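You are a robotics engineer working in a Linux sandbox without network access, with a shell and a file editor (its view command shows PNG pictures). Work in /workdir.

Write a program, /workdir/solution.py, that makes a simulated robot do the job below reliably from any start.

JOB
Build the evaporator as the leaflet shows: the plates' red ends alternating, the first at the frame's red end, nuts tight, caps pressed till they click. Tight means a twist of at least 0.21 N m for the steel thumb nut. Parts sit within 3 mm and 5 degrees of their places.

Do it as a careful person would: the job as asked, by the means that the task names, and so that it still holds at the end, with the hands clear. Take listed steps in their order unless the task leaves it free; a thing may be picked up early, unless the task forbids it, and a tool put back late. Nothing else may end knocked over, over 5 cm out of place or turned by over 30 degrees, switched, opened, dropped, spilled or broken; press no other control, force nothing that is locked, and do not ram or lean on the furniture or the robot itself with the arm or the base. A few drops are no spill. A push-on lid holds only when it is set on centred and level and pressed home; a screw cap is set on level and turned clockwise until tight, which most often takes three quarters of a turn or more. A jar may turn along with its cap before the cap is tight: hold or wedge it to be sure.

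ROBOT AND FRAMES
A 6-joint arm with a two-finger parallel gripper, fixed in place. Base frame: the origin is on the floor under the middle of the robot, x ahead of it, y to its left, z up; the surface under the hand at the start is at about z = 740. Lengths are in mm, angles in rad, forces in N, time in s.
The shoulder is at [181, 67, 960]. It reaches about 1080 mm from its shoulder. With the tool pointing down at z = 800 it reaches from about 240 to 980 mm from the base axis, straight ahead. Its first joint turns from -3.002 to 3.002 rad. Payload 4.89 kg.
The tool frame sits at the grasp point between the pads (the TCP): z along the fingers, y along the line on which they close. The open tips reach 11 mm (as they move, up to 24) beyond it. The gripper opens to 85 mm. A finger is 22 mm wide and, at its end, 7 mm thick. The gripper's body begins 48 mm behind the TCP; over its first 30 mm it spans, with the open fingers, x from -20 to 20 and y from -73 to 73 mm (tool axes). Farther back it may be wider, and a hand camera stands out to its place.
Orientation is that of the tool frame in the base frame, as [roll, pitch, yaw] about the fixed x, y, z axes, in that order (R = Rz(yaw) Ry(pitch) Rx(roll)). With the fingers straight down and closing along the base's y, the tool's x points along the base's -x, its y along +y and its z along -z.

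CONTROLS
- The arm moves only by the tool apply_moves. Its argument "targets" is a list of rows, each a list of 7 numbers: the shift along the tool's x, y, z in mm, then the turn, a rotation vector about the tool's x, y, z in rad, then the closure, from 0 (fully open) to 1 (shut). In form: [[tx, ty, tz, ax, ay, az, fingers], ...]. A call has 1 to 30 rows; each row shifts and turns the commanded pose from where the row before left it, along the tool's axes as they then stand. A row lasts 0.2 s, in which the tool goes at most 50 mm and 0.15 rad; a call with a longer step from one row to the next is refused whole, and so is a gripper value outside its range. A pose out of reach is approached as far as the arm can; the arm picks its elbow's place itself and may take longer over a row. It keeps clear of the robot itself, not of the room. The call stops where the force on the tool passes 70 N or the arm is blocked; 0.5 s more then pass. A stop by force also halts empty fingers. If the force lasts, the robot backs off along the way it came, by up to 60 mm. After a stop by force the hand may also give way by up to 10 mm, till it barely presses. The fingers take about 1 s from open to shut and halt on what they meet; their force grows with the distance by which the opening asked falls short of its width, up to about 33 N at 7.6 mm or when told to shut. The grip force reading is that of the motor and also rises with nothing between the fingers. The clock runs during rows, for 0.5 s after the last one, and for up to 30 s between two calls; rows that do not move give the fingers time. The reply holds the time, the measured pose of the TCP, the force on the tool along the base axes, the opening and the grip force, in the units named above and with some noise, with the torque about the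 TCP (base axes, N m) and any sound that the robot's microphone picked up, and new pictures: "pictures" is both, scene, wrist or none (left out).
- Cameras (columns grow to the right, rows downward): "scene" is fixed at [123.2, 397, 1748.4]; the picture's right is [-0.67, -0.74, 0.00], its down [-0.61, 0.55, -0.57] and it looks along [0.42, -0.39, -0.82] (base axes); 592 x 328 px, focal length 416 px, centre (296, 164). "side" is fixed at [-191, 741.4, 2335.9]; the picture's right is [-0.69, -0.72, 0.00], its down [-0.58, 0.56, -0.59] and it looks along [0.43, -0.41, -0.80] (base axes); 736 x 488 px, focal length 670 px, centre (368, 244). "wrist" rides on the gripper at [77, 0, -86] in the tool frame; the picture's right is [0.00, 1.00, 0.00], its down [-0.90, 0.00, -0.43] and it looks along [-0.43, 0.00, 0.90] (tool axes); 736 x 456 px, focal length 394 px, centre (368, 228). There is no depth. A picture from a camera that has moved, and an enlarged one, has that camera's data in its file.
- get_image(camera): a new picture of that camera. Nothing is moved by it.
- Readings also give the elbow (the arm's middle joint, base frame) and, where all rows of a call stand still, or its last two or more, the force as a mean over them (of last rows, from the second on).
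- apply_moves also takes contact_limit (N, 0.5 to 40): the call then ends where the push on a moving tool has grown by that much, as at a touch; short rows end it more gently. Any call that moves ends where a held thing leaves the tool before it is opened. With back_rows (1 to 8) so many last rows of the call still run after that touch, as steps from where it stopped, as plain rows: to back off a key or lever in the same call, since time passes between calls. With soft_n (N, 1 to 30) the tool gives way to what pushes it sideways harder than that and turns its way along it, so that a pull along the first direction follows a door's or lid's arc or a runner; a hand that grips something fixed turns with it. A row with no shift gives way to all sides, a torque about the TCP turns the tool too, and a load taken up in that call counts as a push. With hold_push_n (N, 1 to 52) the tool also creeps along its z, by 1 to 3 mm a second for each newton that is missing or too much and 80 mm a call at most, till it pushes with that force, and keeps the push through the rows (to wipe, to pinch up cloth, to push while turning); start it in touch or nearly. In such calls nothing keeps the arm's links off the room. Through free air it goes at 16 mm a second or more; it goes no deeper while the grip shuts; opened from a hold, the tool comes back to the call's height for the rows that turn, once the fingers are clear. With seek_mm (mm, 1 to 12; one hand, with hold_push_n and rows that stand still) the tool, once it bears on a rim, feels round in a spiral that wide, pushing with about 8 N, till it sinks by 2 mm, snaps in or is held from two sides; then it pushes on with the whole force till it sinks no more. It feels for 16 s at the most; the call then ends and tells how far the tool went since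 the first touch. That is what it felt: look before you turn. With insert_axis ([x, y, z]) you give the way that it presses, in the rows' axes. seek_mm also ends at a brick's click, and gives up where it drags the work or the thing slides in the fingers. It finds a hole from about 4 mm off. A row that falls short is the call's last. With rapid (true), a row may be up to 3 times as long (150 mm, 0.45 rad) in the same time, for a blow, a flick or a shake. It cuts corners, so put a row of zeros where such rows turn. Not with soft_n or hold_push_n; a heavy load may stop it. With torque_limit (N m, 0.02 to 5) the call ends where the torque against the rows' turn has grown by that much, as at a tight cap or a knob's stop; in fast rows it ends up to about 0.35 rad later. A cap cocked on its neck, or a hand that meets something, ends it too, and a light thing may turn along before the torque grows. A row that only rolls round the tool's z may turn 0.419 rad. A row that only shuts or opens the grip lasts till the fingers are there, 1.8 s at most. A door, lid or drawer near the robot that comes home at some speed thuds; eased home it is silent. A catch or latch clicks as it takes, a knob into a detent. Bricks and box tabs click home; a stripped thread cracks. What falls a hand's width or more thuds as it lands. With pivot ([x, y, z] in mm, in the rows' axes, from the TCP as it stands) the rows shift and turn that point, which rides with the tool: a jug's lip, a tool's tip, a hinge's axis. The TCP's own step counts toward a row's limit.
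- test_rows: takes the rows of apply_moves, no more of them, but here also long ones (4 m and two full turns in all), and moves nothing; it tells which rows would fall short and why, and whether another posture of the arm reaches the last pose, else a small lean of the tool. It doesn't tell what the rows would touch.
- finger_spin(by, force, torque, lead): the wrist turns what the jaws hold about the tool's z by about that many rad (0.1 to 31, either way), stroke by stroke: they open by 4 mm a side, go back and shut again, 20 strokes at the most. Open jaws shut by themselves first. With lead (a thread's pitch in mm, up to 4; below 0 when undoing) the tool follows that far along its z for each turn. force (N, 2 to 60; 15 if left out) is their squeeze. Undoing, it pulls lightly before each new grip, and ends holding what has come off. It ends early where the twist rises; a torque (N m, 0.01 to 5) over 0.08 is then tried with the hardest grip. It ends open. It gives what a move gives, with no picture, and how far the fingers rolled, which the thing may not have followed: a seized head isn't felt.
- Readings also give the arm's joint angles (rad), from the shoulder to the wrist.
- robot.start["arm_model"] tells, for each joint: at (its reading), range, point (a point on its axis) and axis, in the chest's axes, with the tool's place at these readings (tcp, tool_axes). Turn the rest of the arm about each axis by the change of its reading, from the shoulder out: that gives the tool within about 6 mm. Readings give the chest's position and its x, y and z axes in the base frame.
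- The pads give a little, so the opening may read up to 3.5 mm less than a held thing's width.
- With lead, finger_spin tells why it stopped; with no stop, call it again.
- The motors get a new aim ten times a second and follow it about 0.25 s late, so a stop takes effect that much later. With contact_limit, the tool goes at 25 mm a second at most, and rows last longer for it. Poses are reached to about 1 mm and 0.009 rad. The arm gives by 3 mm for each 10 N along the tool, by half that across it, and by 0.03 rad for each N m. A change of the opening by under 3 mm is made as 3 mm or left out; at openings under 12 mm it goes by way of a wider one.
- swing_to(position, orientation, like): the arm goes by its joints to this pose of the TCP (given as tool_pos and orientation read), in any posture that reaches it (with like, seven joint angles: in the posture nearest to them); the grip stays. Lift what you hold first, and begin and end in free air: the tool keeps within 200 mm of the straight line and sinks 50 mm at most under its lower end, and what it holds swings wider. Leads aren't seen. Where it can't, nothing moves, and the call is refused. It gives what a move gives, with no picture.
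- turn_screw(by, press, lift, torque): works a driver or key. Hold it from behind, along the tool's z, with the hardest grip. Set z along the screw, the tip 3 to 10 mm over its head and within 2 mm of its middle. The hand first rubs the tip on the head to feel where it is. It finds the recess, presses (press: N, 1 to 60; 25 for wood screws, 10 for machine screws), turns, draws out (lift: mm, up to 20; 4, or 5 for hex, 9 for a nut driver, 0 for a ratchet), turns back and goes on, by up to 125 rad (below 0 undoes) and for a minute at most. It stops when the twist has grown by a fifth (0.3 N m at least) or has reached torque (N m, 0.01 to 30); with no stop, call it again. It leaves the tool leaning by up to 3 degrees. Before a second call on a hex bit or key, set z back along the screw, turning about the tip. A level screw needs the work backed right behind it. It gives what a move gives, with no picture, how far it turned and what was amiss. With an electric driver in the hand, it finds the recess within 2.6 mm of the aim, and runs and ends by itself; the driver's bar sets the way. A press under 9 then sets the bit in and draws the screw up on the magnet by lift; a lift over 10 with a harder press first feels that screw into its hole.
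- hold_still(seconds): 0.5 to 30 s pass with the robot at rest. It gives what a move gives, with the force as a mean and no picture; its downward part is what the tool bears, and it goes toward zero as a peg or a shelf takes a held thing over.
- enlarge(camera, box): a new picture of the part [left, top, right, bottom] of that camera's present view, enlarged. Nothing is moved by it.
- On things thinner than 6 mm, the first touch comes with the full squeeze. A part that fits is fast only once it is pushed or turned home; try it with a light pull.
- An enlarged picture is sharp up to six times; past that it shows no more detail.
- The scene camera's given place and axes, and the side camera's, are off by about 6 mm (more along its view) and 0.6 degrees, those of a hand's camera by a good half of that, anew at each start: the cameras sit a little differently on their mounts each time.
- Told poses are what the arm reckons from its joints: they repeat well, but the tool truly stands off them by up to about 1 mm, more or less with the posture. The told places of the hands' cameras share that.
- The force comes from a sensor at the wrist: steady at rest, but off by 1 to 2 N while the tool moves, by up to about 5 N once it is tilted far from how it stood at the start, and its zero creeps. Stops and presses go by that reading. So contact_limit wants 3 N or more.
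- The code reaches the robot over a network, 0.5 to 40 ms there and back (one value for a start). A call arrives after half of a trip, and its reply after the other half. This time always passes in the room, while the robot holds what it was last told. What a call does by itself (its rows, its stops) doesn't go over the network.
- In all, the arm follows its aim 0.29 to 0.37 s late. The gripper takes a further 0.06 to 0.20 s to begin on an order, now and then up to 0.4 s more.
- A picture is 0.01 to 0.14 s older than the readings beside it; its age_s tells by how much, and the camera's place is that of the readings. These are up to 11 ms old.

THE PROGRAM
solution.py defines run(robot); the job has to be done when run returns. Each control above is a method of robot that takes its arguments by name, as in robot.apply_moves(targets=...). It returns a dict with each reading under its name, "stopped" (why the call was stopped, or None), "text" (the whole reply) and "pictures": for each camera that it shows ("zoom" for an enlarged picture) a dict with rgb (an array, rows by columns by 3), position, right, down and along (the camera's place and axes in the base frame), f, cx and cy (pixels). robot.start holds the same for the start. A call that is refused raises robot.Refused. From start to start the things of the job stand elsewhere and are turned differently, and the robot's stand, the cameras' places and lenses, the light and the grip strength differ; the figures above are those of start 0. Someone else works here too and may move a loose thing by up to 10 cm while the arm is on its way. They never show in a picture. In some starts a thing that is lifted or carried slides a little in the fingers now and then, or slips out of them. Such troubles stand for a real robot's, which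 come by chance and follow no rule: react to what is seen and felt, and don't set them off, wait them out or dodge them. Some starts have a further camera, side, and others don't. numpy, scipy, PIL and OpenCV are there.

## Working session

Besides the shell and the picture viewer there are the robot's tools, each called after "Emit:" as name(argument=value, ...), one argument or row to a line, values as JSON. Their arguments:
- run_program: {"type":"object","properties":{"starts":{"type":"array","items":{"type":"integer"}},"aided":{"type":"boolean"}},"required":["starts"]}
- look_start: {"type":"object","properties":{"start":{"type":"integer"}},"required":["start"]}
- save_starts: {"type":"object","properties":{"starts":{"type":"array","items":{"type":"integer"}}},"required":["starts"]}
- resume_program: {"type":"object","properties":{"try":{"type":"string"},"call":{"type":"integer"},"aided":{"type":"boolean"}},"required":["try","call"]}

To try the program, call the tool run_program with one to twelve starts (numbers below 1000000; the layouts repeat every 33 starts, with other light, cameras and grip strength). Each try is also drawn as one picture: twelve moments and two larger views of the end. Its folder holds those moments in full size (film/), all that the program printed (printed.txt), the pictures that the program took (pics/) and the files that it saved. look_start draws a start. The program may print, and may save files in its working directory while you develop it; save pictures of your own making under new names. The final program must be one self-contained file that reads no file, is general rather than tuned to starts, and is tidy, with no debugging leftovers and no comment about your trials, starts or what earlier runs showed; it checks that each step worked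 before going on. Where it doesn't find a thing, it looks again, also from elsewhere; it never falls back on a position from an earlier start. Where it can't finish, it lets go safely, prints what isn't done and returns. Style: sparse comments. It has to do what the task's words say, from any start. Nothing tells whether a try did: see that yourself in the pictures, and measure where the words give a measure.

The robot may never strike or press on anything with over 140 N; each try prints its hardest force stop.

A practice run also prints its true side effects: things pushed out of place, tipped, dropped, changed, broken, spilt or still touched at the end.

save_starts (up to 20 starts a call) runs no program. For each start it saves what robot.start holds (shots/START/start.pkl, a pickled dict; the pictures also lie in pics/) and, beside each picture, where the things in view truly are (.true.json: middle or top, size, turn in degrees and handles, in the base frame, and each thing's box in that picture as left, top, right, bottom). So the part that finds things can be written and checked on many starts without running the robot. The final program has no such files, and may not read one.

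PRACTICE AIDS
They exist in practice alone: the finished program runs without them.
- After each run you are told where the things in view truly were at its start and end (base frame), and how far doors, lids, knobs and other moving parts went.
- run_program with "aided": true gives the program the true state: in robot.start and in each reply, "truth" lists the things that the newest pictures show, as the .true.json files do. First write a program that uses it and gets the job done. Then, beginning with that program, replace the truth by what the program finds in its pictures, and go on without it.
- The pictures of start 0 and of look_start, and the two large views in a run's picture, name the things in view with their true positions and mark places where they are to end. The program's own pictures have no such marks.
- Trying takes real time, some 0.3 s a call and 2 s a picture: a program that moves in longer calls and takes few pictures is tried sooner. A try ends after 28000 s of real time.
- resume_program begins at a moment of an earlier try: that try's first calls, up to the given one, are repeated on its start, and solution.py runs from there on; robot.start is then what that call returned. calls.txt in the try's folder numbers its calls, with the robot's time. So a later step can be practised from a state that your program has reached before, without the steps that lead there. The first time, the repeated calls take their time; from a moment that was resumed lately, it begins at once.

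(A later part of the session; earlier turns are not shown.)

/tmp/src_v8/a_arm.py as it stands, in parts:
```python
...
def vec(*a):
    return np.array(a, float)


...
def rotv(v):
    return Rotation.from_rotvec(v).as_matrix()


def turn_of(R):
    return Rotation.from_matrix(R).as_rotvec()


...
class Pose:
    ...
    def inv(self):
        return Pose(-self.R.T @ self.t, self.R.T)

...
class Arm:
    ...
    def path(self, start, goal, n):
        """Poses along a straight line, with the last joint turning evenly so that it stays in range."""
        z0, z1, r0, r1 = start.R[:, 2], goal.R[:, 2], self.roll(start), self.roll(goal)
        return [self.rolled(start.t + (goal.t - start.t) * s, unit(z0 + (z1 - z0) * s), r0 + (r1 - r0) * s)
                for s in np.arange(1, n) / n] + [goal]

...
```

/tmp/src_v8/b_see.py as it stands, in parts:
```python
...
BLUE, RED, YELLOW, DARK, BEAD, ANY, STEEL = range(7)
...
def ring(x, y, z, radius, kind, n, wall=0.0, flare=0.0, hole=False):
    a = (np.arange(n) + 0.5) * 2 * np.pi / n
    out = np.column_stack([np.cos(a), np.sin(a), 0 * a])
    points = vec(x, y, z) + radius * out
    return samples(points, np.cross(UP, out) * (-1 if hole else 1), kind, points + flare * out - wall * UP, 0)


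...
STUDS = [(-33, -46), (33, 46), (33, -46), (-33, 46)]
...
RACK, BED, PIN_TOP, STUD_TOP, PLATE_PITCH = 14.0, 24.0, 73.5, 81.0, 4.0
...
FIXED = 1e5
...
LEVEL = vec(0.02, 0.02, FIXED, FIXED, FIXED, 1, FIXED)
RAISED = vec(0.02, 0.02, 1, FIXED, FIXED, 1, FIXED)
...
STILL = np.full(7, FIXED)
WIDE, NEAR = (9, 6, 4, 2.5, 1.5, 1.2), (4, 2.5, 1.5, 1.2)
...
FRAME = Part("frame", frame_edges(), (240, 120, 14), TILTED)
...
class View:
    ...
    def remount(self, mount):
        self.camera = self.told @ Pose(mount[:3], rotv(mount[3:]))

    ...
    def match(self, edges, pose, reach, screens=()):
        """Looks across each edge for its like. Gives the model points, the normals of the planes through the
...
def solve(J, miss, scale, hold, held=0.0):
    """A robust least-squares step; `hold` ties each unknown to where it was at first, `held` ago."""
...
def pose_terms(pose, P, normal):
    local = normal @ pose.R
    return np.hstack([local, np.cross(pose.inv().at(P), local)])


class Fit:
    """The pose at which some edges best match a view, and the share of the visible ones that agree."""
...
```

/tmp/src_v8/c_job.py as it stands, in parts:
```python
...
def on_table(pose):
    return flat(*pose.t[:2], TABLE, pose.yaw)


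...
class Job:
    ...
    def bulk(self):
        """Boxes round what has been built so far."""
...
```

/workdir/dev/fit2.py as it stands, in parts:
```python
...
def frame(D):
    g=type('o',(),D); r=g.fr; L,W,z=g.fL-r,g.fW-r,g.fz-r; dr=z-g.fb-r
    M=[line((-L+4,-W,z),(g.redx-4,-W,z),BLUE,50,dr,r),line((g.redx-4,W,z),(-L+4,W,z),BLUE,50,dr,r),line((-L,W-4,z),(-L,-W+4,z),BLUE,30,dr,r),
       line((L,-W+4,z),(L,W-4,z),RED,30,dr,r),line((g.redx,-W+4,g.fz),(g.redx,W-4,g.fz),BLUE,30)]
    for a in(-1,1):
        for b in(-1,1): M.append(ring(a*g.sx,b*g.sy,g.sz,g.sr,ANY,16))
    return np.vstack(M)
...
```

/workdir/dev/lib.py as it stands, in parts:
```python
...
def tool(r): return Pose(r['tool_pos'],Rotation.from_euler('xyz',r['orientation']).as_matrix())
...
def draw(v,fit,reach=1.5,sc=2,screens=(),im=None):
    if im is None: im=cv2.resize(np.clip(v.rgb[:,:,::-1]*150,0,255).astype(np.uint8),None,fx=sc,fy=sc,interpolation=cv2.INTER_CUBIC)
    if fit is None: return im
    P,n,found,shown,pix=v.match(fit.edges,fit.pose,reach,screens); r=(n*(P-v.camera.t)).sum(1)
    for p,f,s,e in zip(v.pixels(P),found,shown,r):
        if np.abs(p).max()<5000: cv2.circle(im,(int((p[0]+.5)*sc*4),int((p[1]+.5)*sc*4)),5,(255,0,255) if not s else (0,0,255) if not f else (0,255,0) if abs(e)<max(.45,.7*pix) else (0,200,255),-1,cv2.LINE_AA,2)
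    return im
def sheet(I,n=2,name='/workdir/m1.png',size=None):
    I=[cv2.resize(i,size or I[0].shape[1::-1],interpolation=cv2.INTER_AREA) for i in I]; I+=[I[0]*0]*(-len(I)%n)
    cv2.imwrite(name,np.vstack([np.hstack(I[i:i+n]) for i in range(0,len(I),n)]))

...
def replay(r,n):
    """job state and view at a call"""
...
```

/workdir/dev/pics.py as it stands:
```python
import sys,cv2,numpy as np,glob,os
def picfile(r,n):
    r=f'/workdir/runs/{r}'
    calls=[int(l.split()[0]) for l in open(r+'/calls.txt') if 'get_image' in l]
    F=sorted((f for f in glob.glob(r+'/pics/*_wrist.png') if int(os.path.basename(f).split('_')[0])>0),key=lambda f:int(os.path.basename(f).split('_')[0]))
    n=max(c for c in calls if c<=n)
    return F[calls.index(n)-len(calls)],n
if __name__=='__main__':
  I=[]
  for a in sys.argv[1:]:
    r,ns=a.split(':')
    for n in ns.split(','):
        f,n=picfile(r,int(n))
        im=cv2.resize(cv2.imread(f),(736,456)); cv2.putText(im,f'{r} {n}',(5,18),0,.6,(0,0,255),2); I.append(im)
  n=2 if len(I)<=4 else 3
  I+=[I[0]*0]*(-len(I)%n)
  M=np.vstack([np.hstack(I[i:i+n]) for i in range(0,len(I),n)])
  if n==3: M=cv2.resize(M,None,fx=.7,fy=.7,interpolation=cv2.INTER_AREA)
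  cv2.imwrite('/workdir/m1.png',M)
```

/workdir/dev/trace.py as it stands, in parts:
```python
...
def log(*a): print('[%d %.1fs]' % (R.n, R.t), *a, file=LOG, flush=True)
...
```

```bash
cd /workdir && for d in runs/03[0128]_start*; do echo "$(basename $d) $(grep BEGIN $d/log.txt | sed 's/.*BEGIN mount//' | cut -c1-95) | $(tail -1 $d/printed.txt | tr ' ' '\n' | grep -E 'aims|findframe' | sed 's/@.*//' | tr '\n' ' ')"; done; ls runs/038_start84 | head -20; cat dev/lib.py
```

```text
030_start40  [-0.7  2.  -7.1] [0.35, -0.03, 0.04] frame [ 495.1 -548.   740. ] y-143.6 tilt0.0 leaflet 1 [8 | 
030_start50  [-0.9  3.1 11.3] [0.07, -0.52, 0.23] frame [ 549.1 -547.8  740. ] y-138.2 tilt0.0 leaflet 1 [8 | aims4 aims2 aims4 
030_start51  [ 5.6 -2.6 -0.4] [0.35, -0.25, 0.0] frame [ 544.4 -623.3  740. ] y-147.8 tilt0.0 leaflet 1 [8, | 
030_start52  [ 1.5 -0.9  4.3] [0.13, 0.23, 0.29] frame [ 584.7 -421.4  740. ] y41.6 tilt0.0 leaflet 1 [8, 1 | 
030_start53  [-0.5 -1.7  6.9] [-0.12, 0.06, 0.3] frame [ 532.4 -597.4  740. ] y-132.8 tilt0.0 leaflet 1 [8, | 
030_start54  [-4.1 -3.6 -9.3] [-0.43, -0.28, 0.18] frame [ 537.4 -463.1  740. ] y-149.5 tilt0.0 leaflet 1 [ | aims2 
030_start55  [ 0.1 -4.   0.4] [-0.33, -0.14, -0.02] frame [ 583.1 -529.1  740. ] y-137.7 tilt0.0 leaflet 1  | 
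030_start56  [ 2.8 -1.1 -1.7] [-0.25, 0.17, -0.23] frame [ 460.3 -465.5  740. ] y-133.8 tilt0.0 leaflet 1 [ | 
030_start57  [ 1.4 -2.3  3. ] [0.07, 0.2, -0.33] frame [ 599.7 -536.6  740. ] y-132.3 tilt0.0 leaflet 1 [8, | aims2 aims2 aims2 
030_start59  [-2.1  2.1  1. ] [0.03, -0.05, 0.16] frame [ 675.  -524.9  740. ] y-138.8 tilt0.0 leaflet 1 [8 | aims2 aims2 aims2 
031_start60  [-4.7  0.1 -1.4] [-0.27, 0.33, 0.23] frame [ 427. -498.  740.] y-131.4 tilt0.0 leaflet 1 [8, 1 | 
031_start61  [ 0.9 -0.8  5.6] [-0.16, 0.09, -0.1] frame [ 555.4 -556.4  740. ] y-135.4 tilt0.0 leaflet 1 [8 | 
031_start62  [-0.7  0.7  4. ] [-0.33, -0.5, -0.04] frame [ 388.9 -534.3  740. ] y-151.0 tilt0.0 leaflet 1 [ | aims2 
031_start63  [-2.2 -1.7  0.6] [0.25, 0.2, -0.04] frame [ 603.2 -524.   740. ] y-137.0 tilt0.0 leaflet 1 [8, | 
031_start64  [-0.4 -2.9  2.3] [0.05, -0.17, 0.06] frame [ 460.2 -449.6  740. ] y50.2 tilt0.0 leaflet 1 [8,  | 
031_start65  [-1.5  0.6 -3.5] [-0.04, 0.12, -0.2] frame [ 607.4 -552.1  740. ] y-146.3 tilt0.0 leaflet 1 [8 | aims2 
031_start66  [-0.5 -0.4  5.2] [-0.07, 0.15, 0.02] frame [672.  -93.3 740. ] y-75.0 tilt0.0 leaflet 1 [8, 1, | 
031_start67  [-0.4 -5.1 -1.9] [-0.01, 0.67, -0.09] frame [ 447.  -580.4  740. ] y-138.3 tilt0.0 leaflet 1 [ | 
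031_start68  [-1.  -3.2 -0.8] [-0.25, 0.1, -0.23] frame [ 455.1 -511.   740. ] y43.5 tilt0.0 leaflet 1 [8,  | 
031_start69  [0.6 0.7 2.6] [-0.57, 0.05, -0.2] frame [ 522.6 -604.5  740. ] y-138.4 tilt0.0 leaflet 1 [8, 1 | 
031_start70  [ 0.1 -0.7  5.7] [-0.11, -0.37, -0.14] frame [ 473.5 -465.1  740. ] y-139.1 tilt0.0 leaflet 1  | 
032_start71  [ 4.6  0.7 -0.1] [-0.26, 0.4, -0.51] frame [ 462.5 -546.1  740. ] y-126.7 tilt0.0 leaflet 1 [8 | aims2 
032_start72  [ 0.3 -3.1  1.8] [0.03, -0.17, -0.18] frame [ 500.5 -437.9  740. ] y-146.7 tilt0.0 leaflet 1 [ | 
032_start73  [ 4.3 -2.4  7. ] [0.16, 0.15, 0.27] frame [ 493.3 -548.3  740. ] y-143.7 tilt0.0 leaflet 1 [8, | 
032_start74  [-1.1 -0.7 -5.6] [0.03, 0.13, 0.18] frame [ 543.4 -544.1  740. ] y-125.9 tilt0.0 leaflet 1 [8, | aims3 aims2 aims3 
032_start75  [ 0.2 -3.5 -2.7] [-0.34, -0.34, -0.06] frame [ 631.3 -413.3  740. ] y-127.6 tilt0.0 leaflet 1  | 
032_start76  [1.1 0.8 3.9] [-0.21, -0.05, 0.22] frame [ 599.2 -439.   740. ] y-133.6 tilt0.0 leaflet 1 [8,  | 
032_start77  [-0.8  1.7 -2.3] [0.04, 0.09, -0.06] frame [ 535.7 -535.6  740. ] y-121.9 tilt0.0 leaflet 1 [8 | 
032_start78  [-2.  -2.9  1.7] [0.2, -0.06, 0.06] frame [ 592.1 -581.8  740. ] y-133.4 tilt0.0 leaflet 1 [8, | 
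032_start79  [ 2.  -0.8  5.1] [0.22, -0.13, -0.07] frame [ 560.3 -392.6  740. ] y-134.6 tilt0.0 leaflet 1 [ | 
032_start80  [-1.1  2.5  3.5] [-0.15, -0.25, 0.01] frame [ 444.9 -520.5  740. ] y-146.8 tilt0.0 leaflet 1 [ | 
032_start81  [4.5 2.  6. ] [0.1, 0.24, -0.06] frame [ 566.6 -419.5  740. ] y-133.8 tilt0.0 leaflet 1 [8, 1, | 
032_start82  [ 0.3 -1.6  0.6] [-0.05, 0.14, 0.5] frame [ 626.4 -544.3  740. ] y-129.9 tilt0.0 leaflet 1 [8, | 
038_start83  [3.5 0.6 0.4] [0.15, 0.13, -0.17] frame [ 549.9 -548.4  740. ] y-138.1 tilt0.0 leaflet 1 [8, 1 | aims3 aims2 
038_start84  [-4.  -0.6 -6.9] [-0.17, -0.46, 0.85] frame [ 544.7 -621.3  740. ] y-148.2 tilt0.0 leaflet 1 [ | aims2 findframe aims4 findframe aims5 aims4 aims2 
038_start85  [-2.  -2.4  0.6] [-0.06, 0.19, -0.47] frame [ 584.8 -421.2  740. ] y41.5 tilt0.0 leaflet 1 [8, | 
038_start86  [ 2.3 -1.   3. ] [0.01, 0.25, -0.25] frame [ 533.5 -596.4  740. ] y-132.6 tilt0.0 leaflet 1 [8 | 
038_start87  [2.6 0.3 7.8] [-0.05, 0.11, 0.54] frame [ 538.  -463.9  740. ] y-149.6 tilt0.0 leaflet 1 [8, 1 | 
038_start88  [-2.  -2.4 -1.4] [-0.12, 0.17, 0.12] frame [ 582.5 -529.3  740. ] y-137.6 tilt0.0 leaflet 1 [8 | 
038_start89  [ 2.3 -1.8 -0.2] [0.29, 0.08, -0.07] frame [ 459.8 -465.8  740. ] y-133.8 tilt0.0 leaflet 1 [8 | 
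038_start90  [ 0.5  0.4 -7.2] [-0.23, -0.03, -0.14] frame [ 600.2 -538.   740. ] y-132.3 tilt0.0 leaflet 1  | 
038_start91  [ 0.5 -1.6 -2. ] [0.08, -0.31, 0.01] frame [ 475.5 -537.8  740. ] y-144.6 tilt0.0 leaflet 1 [8 | aims2 
038_start92  [ 0.7 -0.7  5. ] [-0.08, -0.34, 0.03] frame [ 675.6 -524.3  740. ] y-138.7 tilt0.0 leaflet 1 [ | 
038_start93  [ 1.1 -2.4  1.6] [-0.02, -0.05, 0.31] frame [ 426.4 -498.3  740. ] y-131.4 tilt0.0 leaflet 1 [ | aims2 aims2 
038_start94  [-0.9 -0.3 -0.8] [0.0, 0.36, 0.05] frame [ 556.6 -555.2  740. ] y-135.3 tilt0.0 leaflet 1 [8,  | 
calls.txt
film
film.png
log.txt
looks.pkl
pics
printed.txt
solution.py
state_0.pkl
state_1003.pkl
state_137.pkl
state_195.pkl
state_260.pkl
state_300.pkl
state_31.pkl
state_326.pkl
state_350.pkl
state_371.pkl
state_413.pkl
state_433.pkl
import sys,pickle,glob,time,os
for _f in sorted(glob.glob('/workdir/src/*.py')): exec(compile(open(_f).read(),_f,'exec'))
np.set_printoptions(precision=2,suppress=True,linewidth=200,legacy='1.25')
_f0=Fit.__init__
def _f1(s,edges,*a,**k): _f0(s,edges,*a,**k); s.edges=edges
Fit.__init__=_f1
def tool(r): return Pose(r['tool_pos'],Rotation.from_euler('xyz',r['orientation']).as_matrix())
def mk(e,i=0,mount=np.zeros(6),white=None):
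    r,L=e; return View(L[i],tool(r).inv()@camera_of(L[i]),mount,r['finger_gap'],[])
NAMES={FRAME:'frame',PLATE:'channel',COVER:'pressure',NUT:'nut',CAP:'cap'}
CAL=pickle.load(open('/workdir/dev/cal14.pkl','rb'))
def draw(v,fit,reach=1.5,sc=2,screens=(),im=None):
    if im is None: im=cv2.resize(np.clip(v.rgb[:,:,::-1]*150,0,255).astype(np.uint8),None,fx=sc,fy=sc,interpolation=cv2.INTER_CUBIC)
    if fit is None: return im
    P,n,found,shown,pix=v.match(fit.edges,fit.pose,reach,screens); r=(n*(P-v.camera.t)).sum(1)
    for p,f,s,e in zip(v.pixels(P),found,shown,r):
        if np.abs(p).max()<5000: cv2.circle(im,(int((p[0]+.5)*sc*4),int((p[1]+.5)*sc*4)),5,(255,0,255) if not s else (0,0,255) if not f else (0,255,0) if abs(e)<max(.45,.7*pix) else (0,200,255),-1,cv2.LINE_AA,2)
    return im
def sheet(I,n=2,name='/workdir/m1.png',size=None):
    I=[cv2.resize(i,size or I[0].shape[1::-1],interpolation=cv2.INTER_AREA) for i in I]; I+=[I[0]*0]*(-len(I)%n)
    cv2.imwrite(name,np.vstack([np.hstack(I[i:i+n]) for i in range(0,len(I),n)]))

import json
from pics import picfile
KINDS=[PLATE,COVER,NUT,CAP,LYING_NUT,LYING_CAP]
class _A(Arm):
    def __init__(s): s.base=vec(181,67,960)
def replay(r,n):
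    """job state and view at a call"""
    f,n=picfile(r,n); d=pickle.load(open(f'/workdir/runs/{r}/looks.pkl','rb'))[n]
    p=json.load(open(f[:-3]+'json')); p['rgb']=cv2.imread(f)[:,:,::-1]
    j=Job.__new__(Job); P=lambda p:Pose(*p); j.arm=_A()
    if 'base' in d: j.arm.base=d['base']
    j.eye,j.mount,j.frame,j.leaflet,j.racks=P(d['eye']),d['mount'],P(d['frame']),[(P(p),b) for p,b in d['leaflet']],[(P(p),b) for p,b in d['racks']]
    j.loose={k:[P(p) for p in L] for k,L in zip(KINDS,d['loose']+[[],[]])}; j.built=[(KINDS[k],P(p)) for k,p in d['built']]
    j.sightings=[]; j.missed=[]; j.berths={k:[P(p) for p in L] for k,L in zip(KINDS,d.get('berths',[]))}
    j.held,j.in_hand=(KINDS[d['held'][0]],Pose(*d['held'][1:])) if d['held'] else (None,None)
    return j,View(p,j.eye,j.mount,d['gap'],j.leaflet)
```

```bash
cd /workdir && cat > /tmp/v84.py <<'EOF'
import sys; sys.path.insert(0,'/workdir/dev')
from lib import *
r='038_start84'
L=pickle.load(open(f'/workdir/runs/{r}/looks.pkl','rb')); ks=sorted(L); print(ks[:24])
j0,_=replay(r,43)
I=[]
for n in [k for k in ks if k<=31][-6:]+[52,137]:
    j,v=replay(r,n); v.remount(j0.mount)
    load=[(v.tool@j.in_hand,j.held.box)] if j.held else []
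    f=Fit(FRAME.edges,j0.frame,v,RAISED,WIDE[1:],j.bulk()+load)
    print(n,v.f,round(f.share,2),f.count,round(f.firmness),(j0.frame.inv()@f.pose).t,np.degrees((j0.frame.inv()@f.pose).yaw).round(2),'tool',v.tool.t,np.degrees(v.tool.yaw).round())
    I.append(draw(v,f,screens=j.bulk()+load))
sheet(I,2,size=(920,570))
EOF
python /tmp/v84.py; head -12 runs/038_start84/calls.txt; ls shots | head -50
```

```text
[3, 5, 7, 9, 11, 13, 15, 17, 19, 21, 23, 25, 27, 29, 31, 33, 36, 38, 40, 43, 52, 59, 70, 77]
21 393.6 0.81 188 57 [ 0.05 -0.01 -0.1 ] -0.1 tool [ 483.04 -531.98  960.51] 129.0
23 393.6 0.78 150 34 [-0.04 -0.26  0.31] -0.07 tool [ 527.97 -586.82  929.16] -141.0
25 393.6 0.67 128 28 [0.36 0.13 0.45] 0.03 tool [ 552.83 -618.58  859.95] -141.0
27 393.6 0.85 207 77 [ 0.11  0.06 -0.07] -0.08 tool [ 552.04 -618.94  860.13] 129.0
29 393.6 0.83 155 37 [-0.49  0.31  0.32] 0.06 tool [ 551.74 -618.26  860.24] 39.0
31 393.6 0.89 174 48 [-0.09 -0.14  0.11] 0.04 tool [ 526.39 -586.76  929.96] 39.0
52 393.6 0.75 41 5 [ 1.59  0.26 -0.17] -0.1 tool [ 544.79 -621.53  869.96] -148.0
137 393.6 0.82 140 37 [-0.45  0.27  0.41] 0.1 tool [ 543.93 -621.48  874.09] 32.0
1 2.3 s apply_moves
2 4.5 s apply_moves
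3 4.5 s get_image
4 6.7 s apply_moves
5 6.7 s get_image
6 9.0 s apply_moves
7 9.1 s get_image
8 11.2 s apply_moves
9 11.2 s get_image
10 13.5 s apply_moves
11 13.6 s get_image
12 15.9 s apply_moves
0
1
10
11
12
13
14
15
16
17
18
19
2
20
21
22
23
24
25
26
27
28
29
3
30
31
32
4
5
6
7
8
9
```

View /workdir/m1.png

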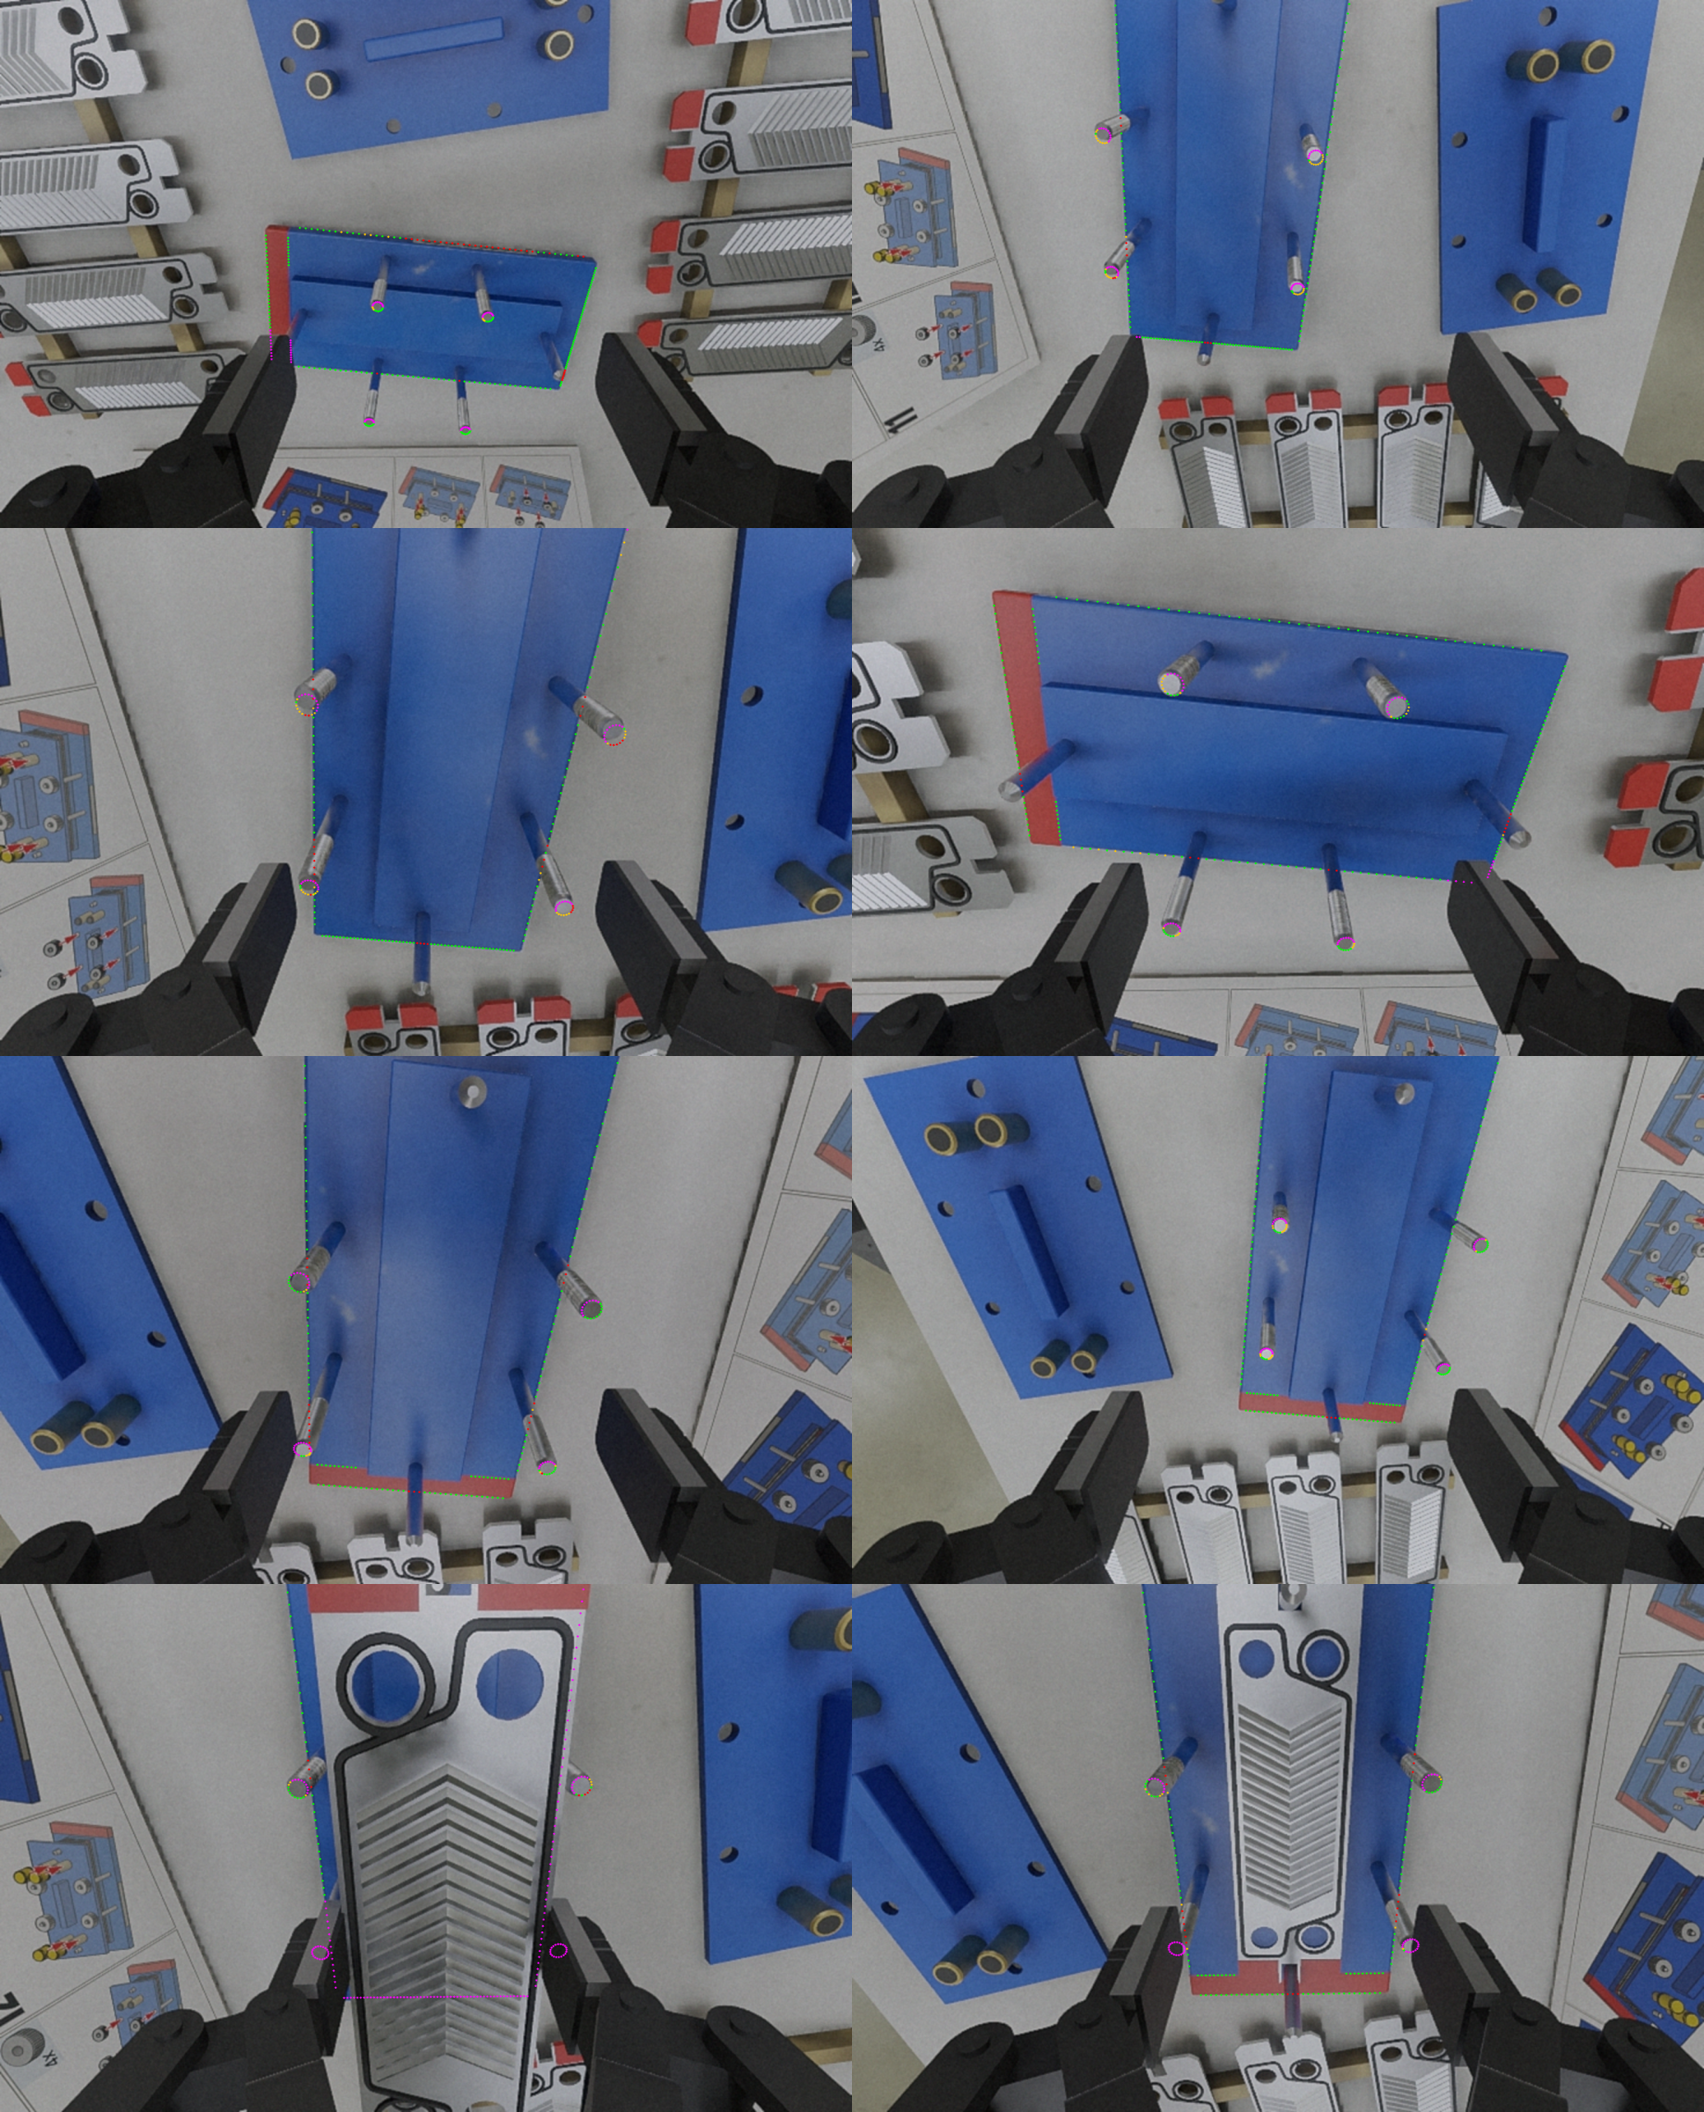

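```bash
cd /workdir && cat > /tmp/cal.py <<'EOF'
import sys; sys.path.insert(0,'/workdir/dev')
from lib import *
STUDE=np.vstack([ring(x, y, STUD_TOP, 3.15, ANY, 20, wall=np.nan) for x, y in STUDS])
def cal2(views,pose,H,w=1.0):
    mount, hold = np.zeros(6), np.r_[0.3, 0.3, 0.3, 60, 60, 60, H]
    moved=np.zeros(6)
    for reach in (9, 7, 5, 3, 2, 1.5, 1.2):
        J, miss = [], []
        for view in views:
            view.remount(mount)
            P, normal, found, _, _ = view.match(FRAME.edges, pose, reach)
            J.append(np.hstack([-pose_terms(view.camera, P, normal), pose_terms(pose, P, normal)])[found])
            miss.append((normal * (P - view.camera.t)).sum(1)[found])
        x = solve(np.vstack(J), np.concatenate(miss), reach / 4, hold, np.r_[mount, moved])
        mount, pose = mount + x[:6], pose @ Pose(x[6:9], rotv(x[9:])); moved[2:5]+=x[8:11]
    for view in views: view.remount(mount)
    return mount, pose
def studs(views,pose):
    out=[]
    for v in views:
        f=Fit(STUDE,pose,v,vec(.02,.02,FIXED,FIXED,FIXED,FIXED,2),(2.5,1.5,1.2)); out.append((pose.inv()@f.pose).t[0])
    return np.array(out)
for d in sorted(glob.glob('runs/03[0128]_start*')):
    r=os.path.basename(d)
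    L=pickle.load(open(f'/workdir/runs/{r}/looks.pkl','rb')); ks=sorted(L)
    n0=int([l for l in open(d+'/log.txt') if 'BEGIN' in l][0].split()[0][1:])
    j0,_=replay(r,[k for k in ks if k>n0][0])
    V=[replay(r,k)[1] for k in [k for k in ks if k<=n0][-6:]]
    if n0!=31: continue
    m,p=cal2(V,j0.frame,LEVEL[:6]); s1=studs(V,p); c1=sum(Fit(FRAME.edges,p,v,STILL,[1.2]).count for v in V)
    m2,p2=cal2(V,j0.frame,vec(.02,.02,FIXED,10,10,1)); s2=studs(V,p2); c2=sum(Fit(FRAME.edges,p2,v,STILL,[1.2]).count for v in V)
    print(r,'level',c1,s1.round(1),'tilt',c2,np.degrees(turn_of(on_table(p2).R.T@p2.R))[:2],s2.round(1),open(d+'/printed.txt').read().count('aims'))
EOF
python /tmp/cal.py
```

```text
030_start40 level 1097 [-0.2 -0.1 -0.1 -0.2 -0.5 -0.1] tilt 1103 [ 0.01 -0.08] [-0.1  0.1  0.  -0.  -0.3  0.1] 0
030_start50 level 1087 [-0.2 -0.1 -0.1 -0.3 -0.6 -0.4] tilt 1094 [-0.02 -0.14] [-0.   0.2  0.1 -0.  -0.2 -0.1] 3
030_start51 level 1104 [-0.1  0.1 -0.1 -0.1 -0.6 -0.1] tilt 1111 [-0.1  -0.04] [-0.1  0.2 -0.1 -0.  -0.5 -0.1] 0
030_start52 level 1119 [-0.1 -0.2 -0.7 -0.   0.3 -0.4] tilt 1133 [ 0.13 -0.06] [-0.  -0.1 -0.5  0.   0.4 -0.2] 0
030_start53 level 1084 [-0.2 -0.4 -0.3 -0.4 -0.8 -0.4] tilt 1125 [-0.11 -0.2 ] [ 0.1  0.   0.1 -0.  -0.2  0. ] 0
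030_start54 level 1043 [-0.5 -0.3  0.1 -0.6 -1.1 -0.7] tilt 1088 [-0.17 -0.23] [-0.1  0.1  0.4 -0.1 -0.4 -0.2] 1
030_start55 level 1122 [ 0.  -0.   0.3 -0.2 -0.2 -0.1] tilt 1123 [-0.1  -0.05] [ 0.1  0.1  0.4 -0.1 -0.1 -0. ] 0
030_start56 level 1103 [-0.2 -0.   0.1 -0.2 -0.7 -0.1] tilt 1114 [-0.13 -0.07] [-0.2  0.1  0.2 -0.1 -0.4  0. ] 0
030_start57 level 1107 [-0.2 -0.2  0.4 -0.2 -0.4 -0.4] tilt 1123 [-0.19 -0.11] [ 0.   0.1  0.7 -0.1 -0.1 -0.2] 3
030_start59 level 1079 [-0.3 -0.2  0.1 -0.3 -0.4 -0.1] tilt 1090 [-0.19 -0.13] [-0.1  0.   0.4 -0.1 -0.1  0.1] 3
031_start60 level 1079 [-0.1  0.   0.1  0.  -0.4 -0.2] tilt 1088 [-0.09 -0.05] [-0.   0.1  0.1  0.1 -0.3 -0.1] 0
031_start61 level 1097 [-0.3 -0.1 -0.1 -0.2 -0.6 -0.4] tilt 1124 [-0.19 -0.11] [-0.1  0.1  0.1 -0.  -0.2 -0.2] 0
031_start62 level 1077 [-0.2 -0.1  0.1 -0.4 -0.8 -0.3] tilt 1082 [-0.19 -0.11] [-0.1  0.1  0.2 -0.1 -0.3 -0. ] 1
031_start63 level 1090 [-0.4 -0.2 -0.1 -0.4 -0.7 -0.4] tilt 1123 [-0.14 -0.18] [-0.1  0.2  0.2 -0.1 -0.2  0. ] 0
031_start64 level 1072 [ 0.1  0.  -0.2  0.2  0.  -0.3] tilt 1097 [ 0.2 -0. ] [ 0.1 -0.  -0.1  0.1 -0.  -0.2] 0
031_start65 level 1085 [-0.3 -0.2 -0.2 -0.3 -0.4 -0.2] tilt 1100 [-0.04 -0.15] [-0.1  0.   0.1 -0.1 -0.1  0. ] 1
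031_start66 level 1087 [-0.2 -0.1 -0.5 -0.1 -0.1 -0.1] tilt 1107 [-0.13 -0.09] [-0.1  0.1 -0.3  0.   0.1  0.1] 0
031_start67 level 1128 [-0.1 -0.2  0.  -0.1 -0.3 -0.1] tilt 1132 [-0.06 -0.05] [-0.  -0.1  0.1 -0.  -0.2 -0.1] 0
031_start68 level 1126 [-0.3 -0.2 -0.7 -0.2  0.1  0.2] tilt 1140 [ 0.09 -0.06] [-0.2 -0.1 -0.5 -0.1  0.1  0.3] 0
031_start69 level 1082 [ 0.1  0.2  0.4  0.2 -0.3 -0.2] tilt 1090 [-0.15  0.03] [ 0.   0.1  0.3  0.2 -0.3 -0.3] 0
031_start70 level 1103 [-0.2 -0.1  0.1 -0.3 -0.4 -0.4] tilt 1119 [-0.08 -0.11] [-0.1  0.1  0.3 -0.1 -0.1 -0.2] 0
032_start71 level 1019 [-0.2 -0.5 -0.4 -0.5 -0.7 -0.2] tilt 1072 [-0.18 -0.25] [ 0.  -0.  -0.1 -0.1 -0.1  0.4] 1
032_start72 level 1113 [-0.2 -0.1  0.3 -0.2 -0.2 -0. ] tilt 1111 [-0.04 -0.03] [-0.1 -0.   0.4 -0.2 -0.2  0. ] 0
032_start73 level 1105 [-0.3 -0.1  0.1 -0.4 -0.3  0. ] tilt 1110 [-0.11 -0.09] [-0.1  0.1  0.2 -0.2 -0.1  0.2] 0
032_start74 level 1065 [-0.2 -0.2  0.2 -0.3 -0.3 -0.4] tilt 1074 [-0.11 -0.11] [-0.1  0.   0.3 -0.1  0.  -0.2] 3
032_start75 level 1101 [-0.1 -0.3  0.3 -0.  -0.6 -0.3] tilt 1118 [-0.18 -0.08] [ 0.  -0.1  0.4  0.1 -0.3 -0.2] 0
032_start76 level 1091 [-0.2  0.1  0.3 -0.2 -0.5 -0.3] tilt 1114 [-0.22 -0.08] [-0.1  0.2  0.3 -0.1 -0.3 -0.1] 0
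032_start77 level 1043 [-0.3 -0.3 -0.4 -0.4 -0.6 -0.2] tilt 1092 [-0.09 -0.21] [-0.1  0.  -0.1 -0.1 -0.1  0.2] 0
032_start78 level 1076 [-0.4  0.   0.5 -0.3 -0.9 -0.5] tilt 1094 [-0.2  -0.14] [-0.2  0.3  0.7 -0.1 -0.5 -0.2] 0
032_start79 level 1098 [-0.2 -0.2  0.1 -0.2 -0.6 -0.3] tilt 1120 [-0.13 -0.1 ] [-0.1  0.   0.2 -0.1 -0.3 -0.1] 0
032_start80 level 1109 [-0.2  0.1  0.1 -0.1 -0.3 -0.1] tilt 1106 [-0.05 -0.03] [-0.1  0.1  0.1  0.  -0.2 -0. ] 0
032_start81 level 1092 [-0.1  0.1  0.5 -0.1 -0.2  0.2] tilt 1089 [-0.15  0.01] [-0.1  0.1  0.3 -0.1 -0.1  0.2] 0
032_start82 level 1129 [-0.   0.1  0.2  0.1 -0.3 -0. ] tilt 1132 [-0.11  0.02] [-0.   0.1  0.1  0.  -0.3 -0.1] 0
038_start83 level 1101 [-0.2 -0.3 -0.1 -0.2 -0.5 -0.3] tilt 1114 [-0.08 -0.14] [ 0.  -0.   0.2 -0.  -0.1 -0.1] 2
038_start84 level 974 [ 0.6  1.2  1.8  0.7 -0.2  0.2] tilt 1066 [-0.37  0.35] [ 0.   0.2  0.5 -0.  -0.6 -0.4] 5
038_start85 level 1140 [-0.1 -0.3 -0.1 -0.3 -0.  -0. ] tilt 1142 [ 0.03 -0.08] [-0.  -0.1  0.1 -0.2  0.1  0.1] 0
038_start86 level 1083 [ 0.1 -0.1  0.2 -0.2 -0.2 -0.2] tilt 1100 [-0.2  -0.02] [ 0.  -0.1  0.1 -0.1 -0.1 -0.2] 0
038_start87 level 1060 [-0.4 -0.2  0.1 -0.4 -0.5 -0.4] tilt 1087 [-0.1  -0.15] [-0.2  0.1  0.4 -0.1 -0.1 -0. ] 0
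038_start88 level 1069 [-0.2  0.2  0.3 -0.2 -0.4 -0. ] tilt 1077 [-0.08 -0.03] [-0.1  0.3  0.3 -0.1 -0.3  0.1] 0
038_start89 level 1085 [-0.2 -0.2  0.  -0.3 -0.4 -0.4] tilt 1107 [-0.1  -0.15] [ 0.   0.1  0.3 -0.1 -0.  -0.1] 0
038_start90 level 1027 [-0.4 -0.5 -0.2 -0.5 -0.9 -0.5] tilt 1081 [-0.09 -0.26] [-0.1  0.   0.3 -0.1 -0.2  0.1] 0
038_start91 level 1131 [-0.2 -0.2 -0.3 -0.2 -0.5 -0.3] tilt 1140 [-0.12 -0.13] [-0.   0.  -0.  -0.  -0.1  0. ] 1
038_start92 level 1091 [-0.2 -0.1  0.3 -0.2 -0.5 -0.3] tilt 1102 [-0.17 -0.09] [-0.   0.1  0.4 -0.1 -0.2 -0.1] 0
038_start93 level 1024 [-0.3 -0.3  0.1 -0.4 -0.8 -0.2] tilt 1078 [-0.03 -0.22] [-0.1  0.   0.5 -0.1 -0.2  0.2] 2
038_start94 level 1075 [-0.1 -0.2 -0.  -0.3 -0.1 -0.1] tilt 1097 [-0.19 -0.11] [ 0.1 -0.1  0.1 -0.1  0.2  0.1] 0
```

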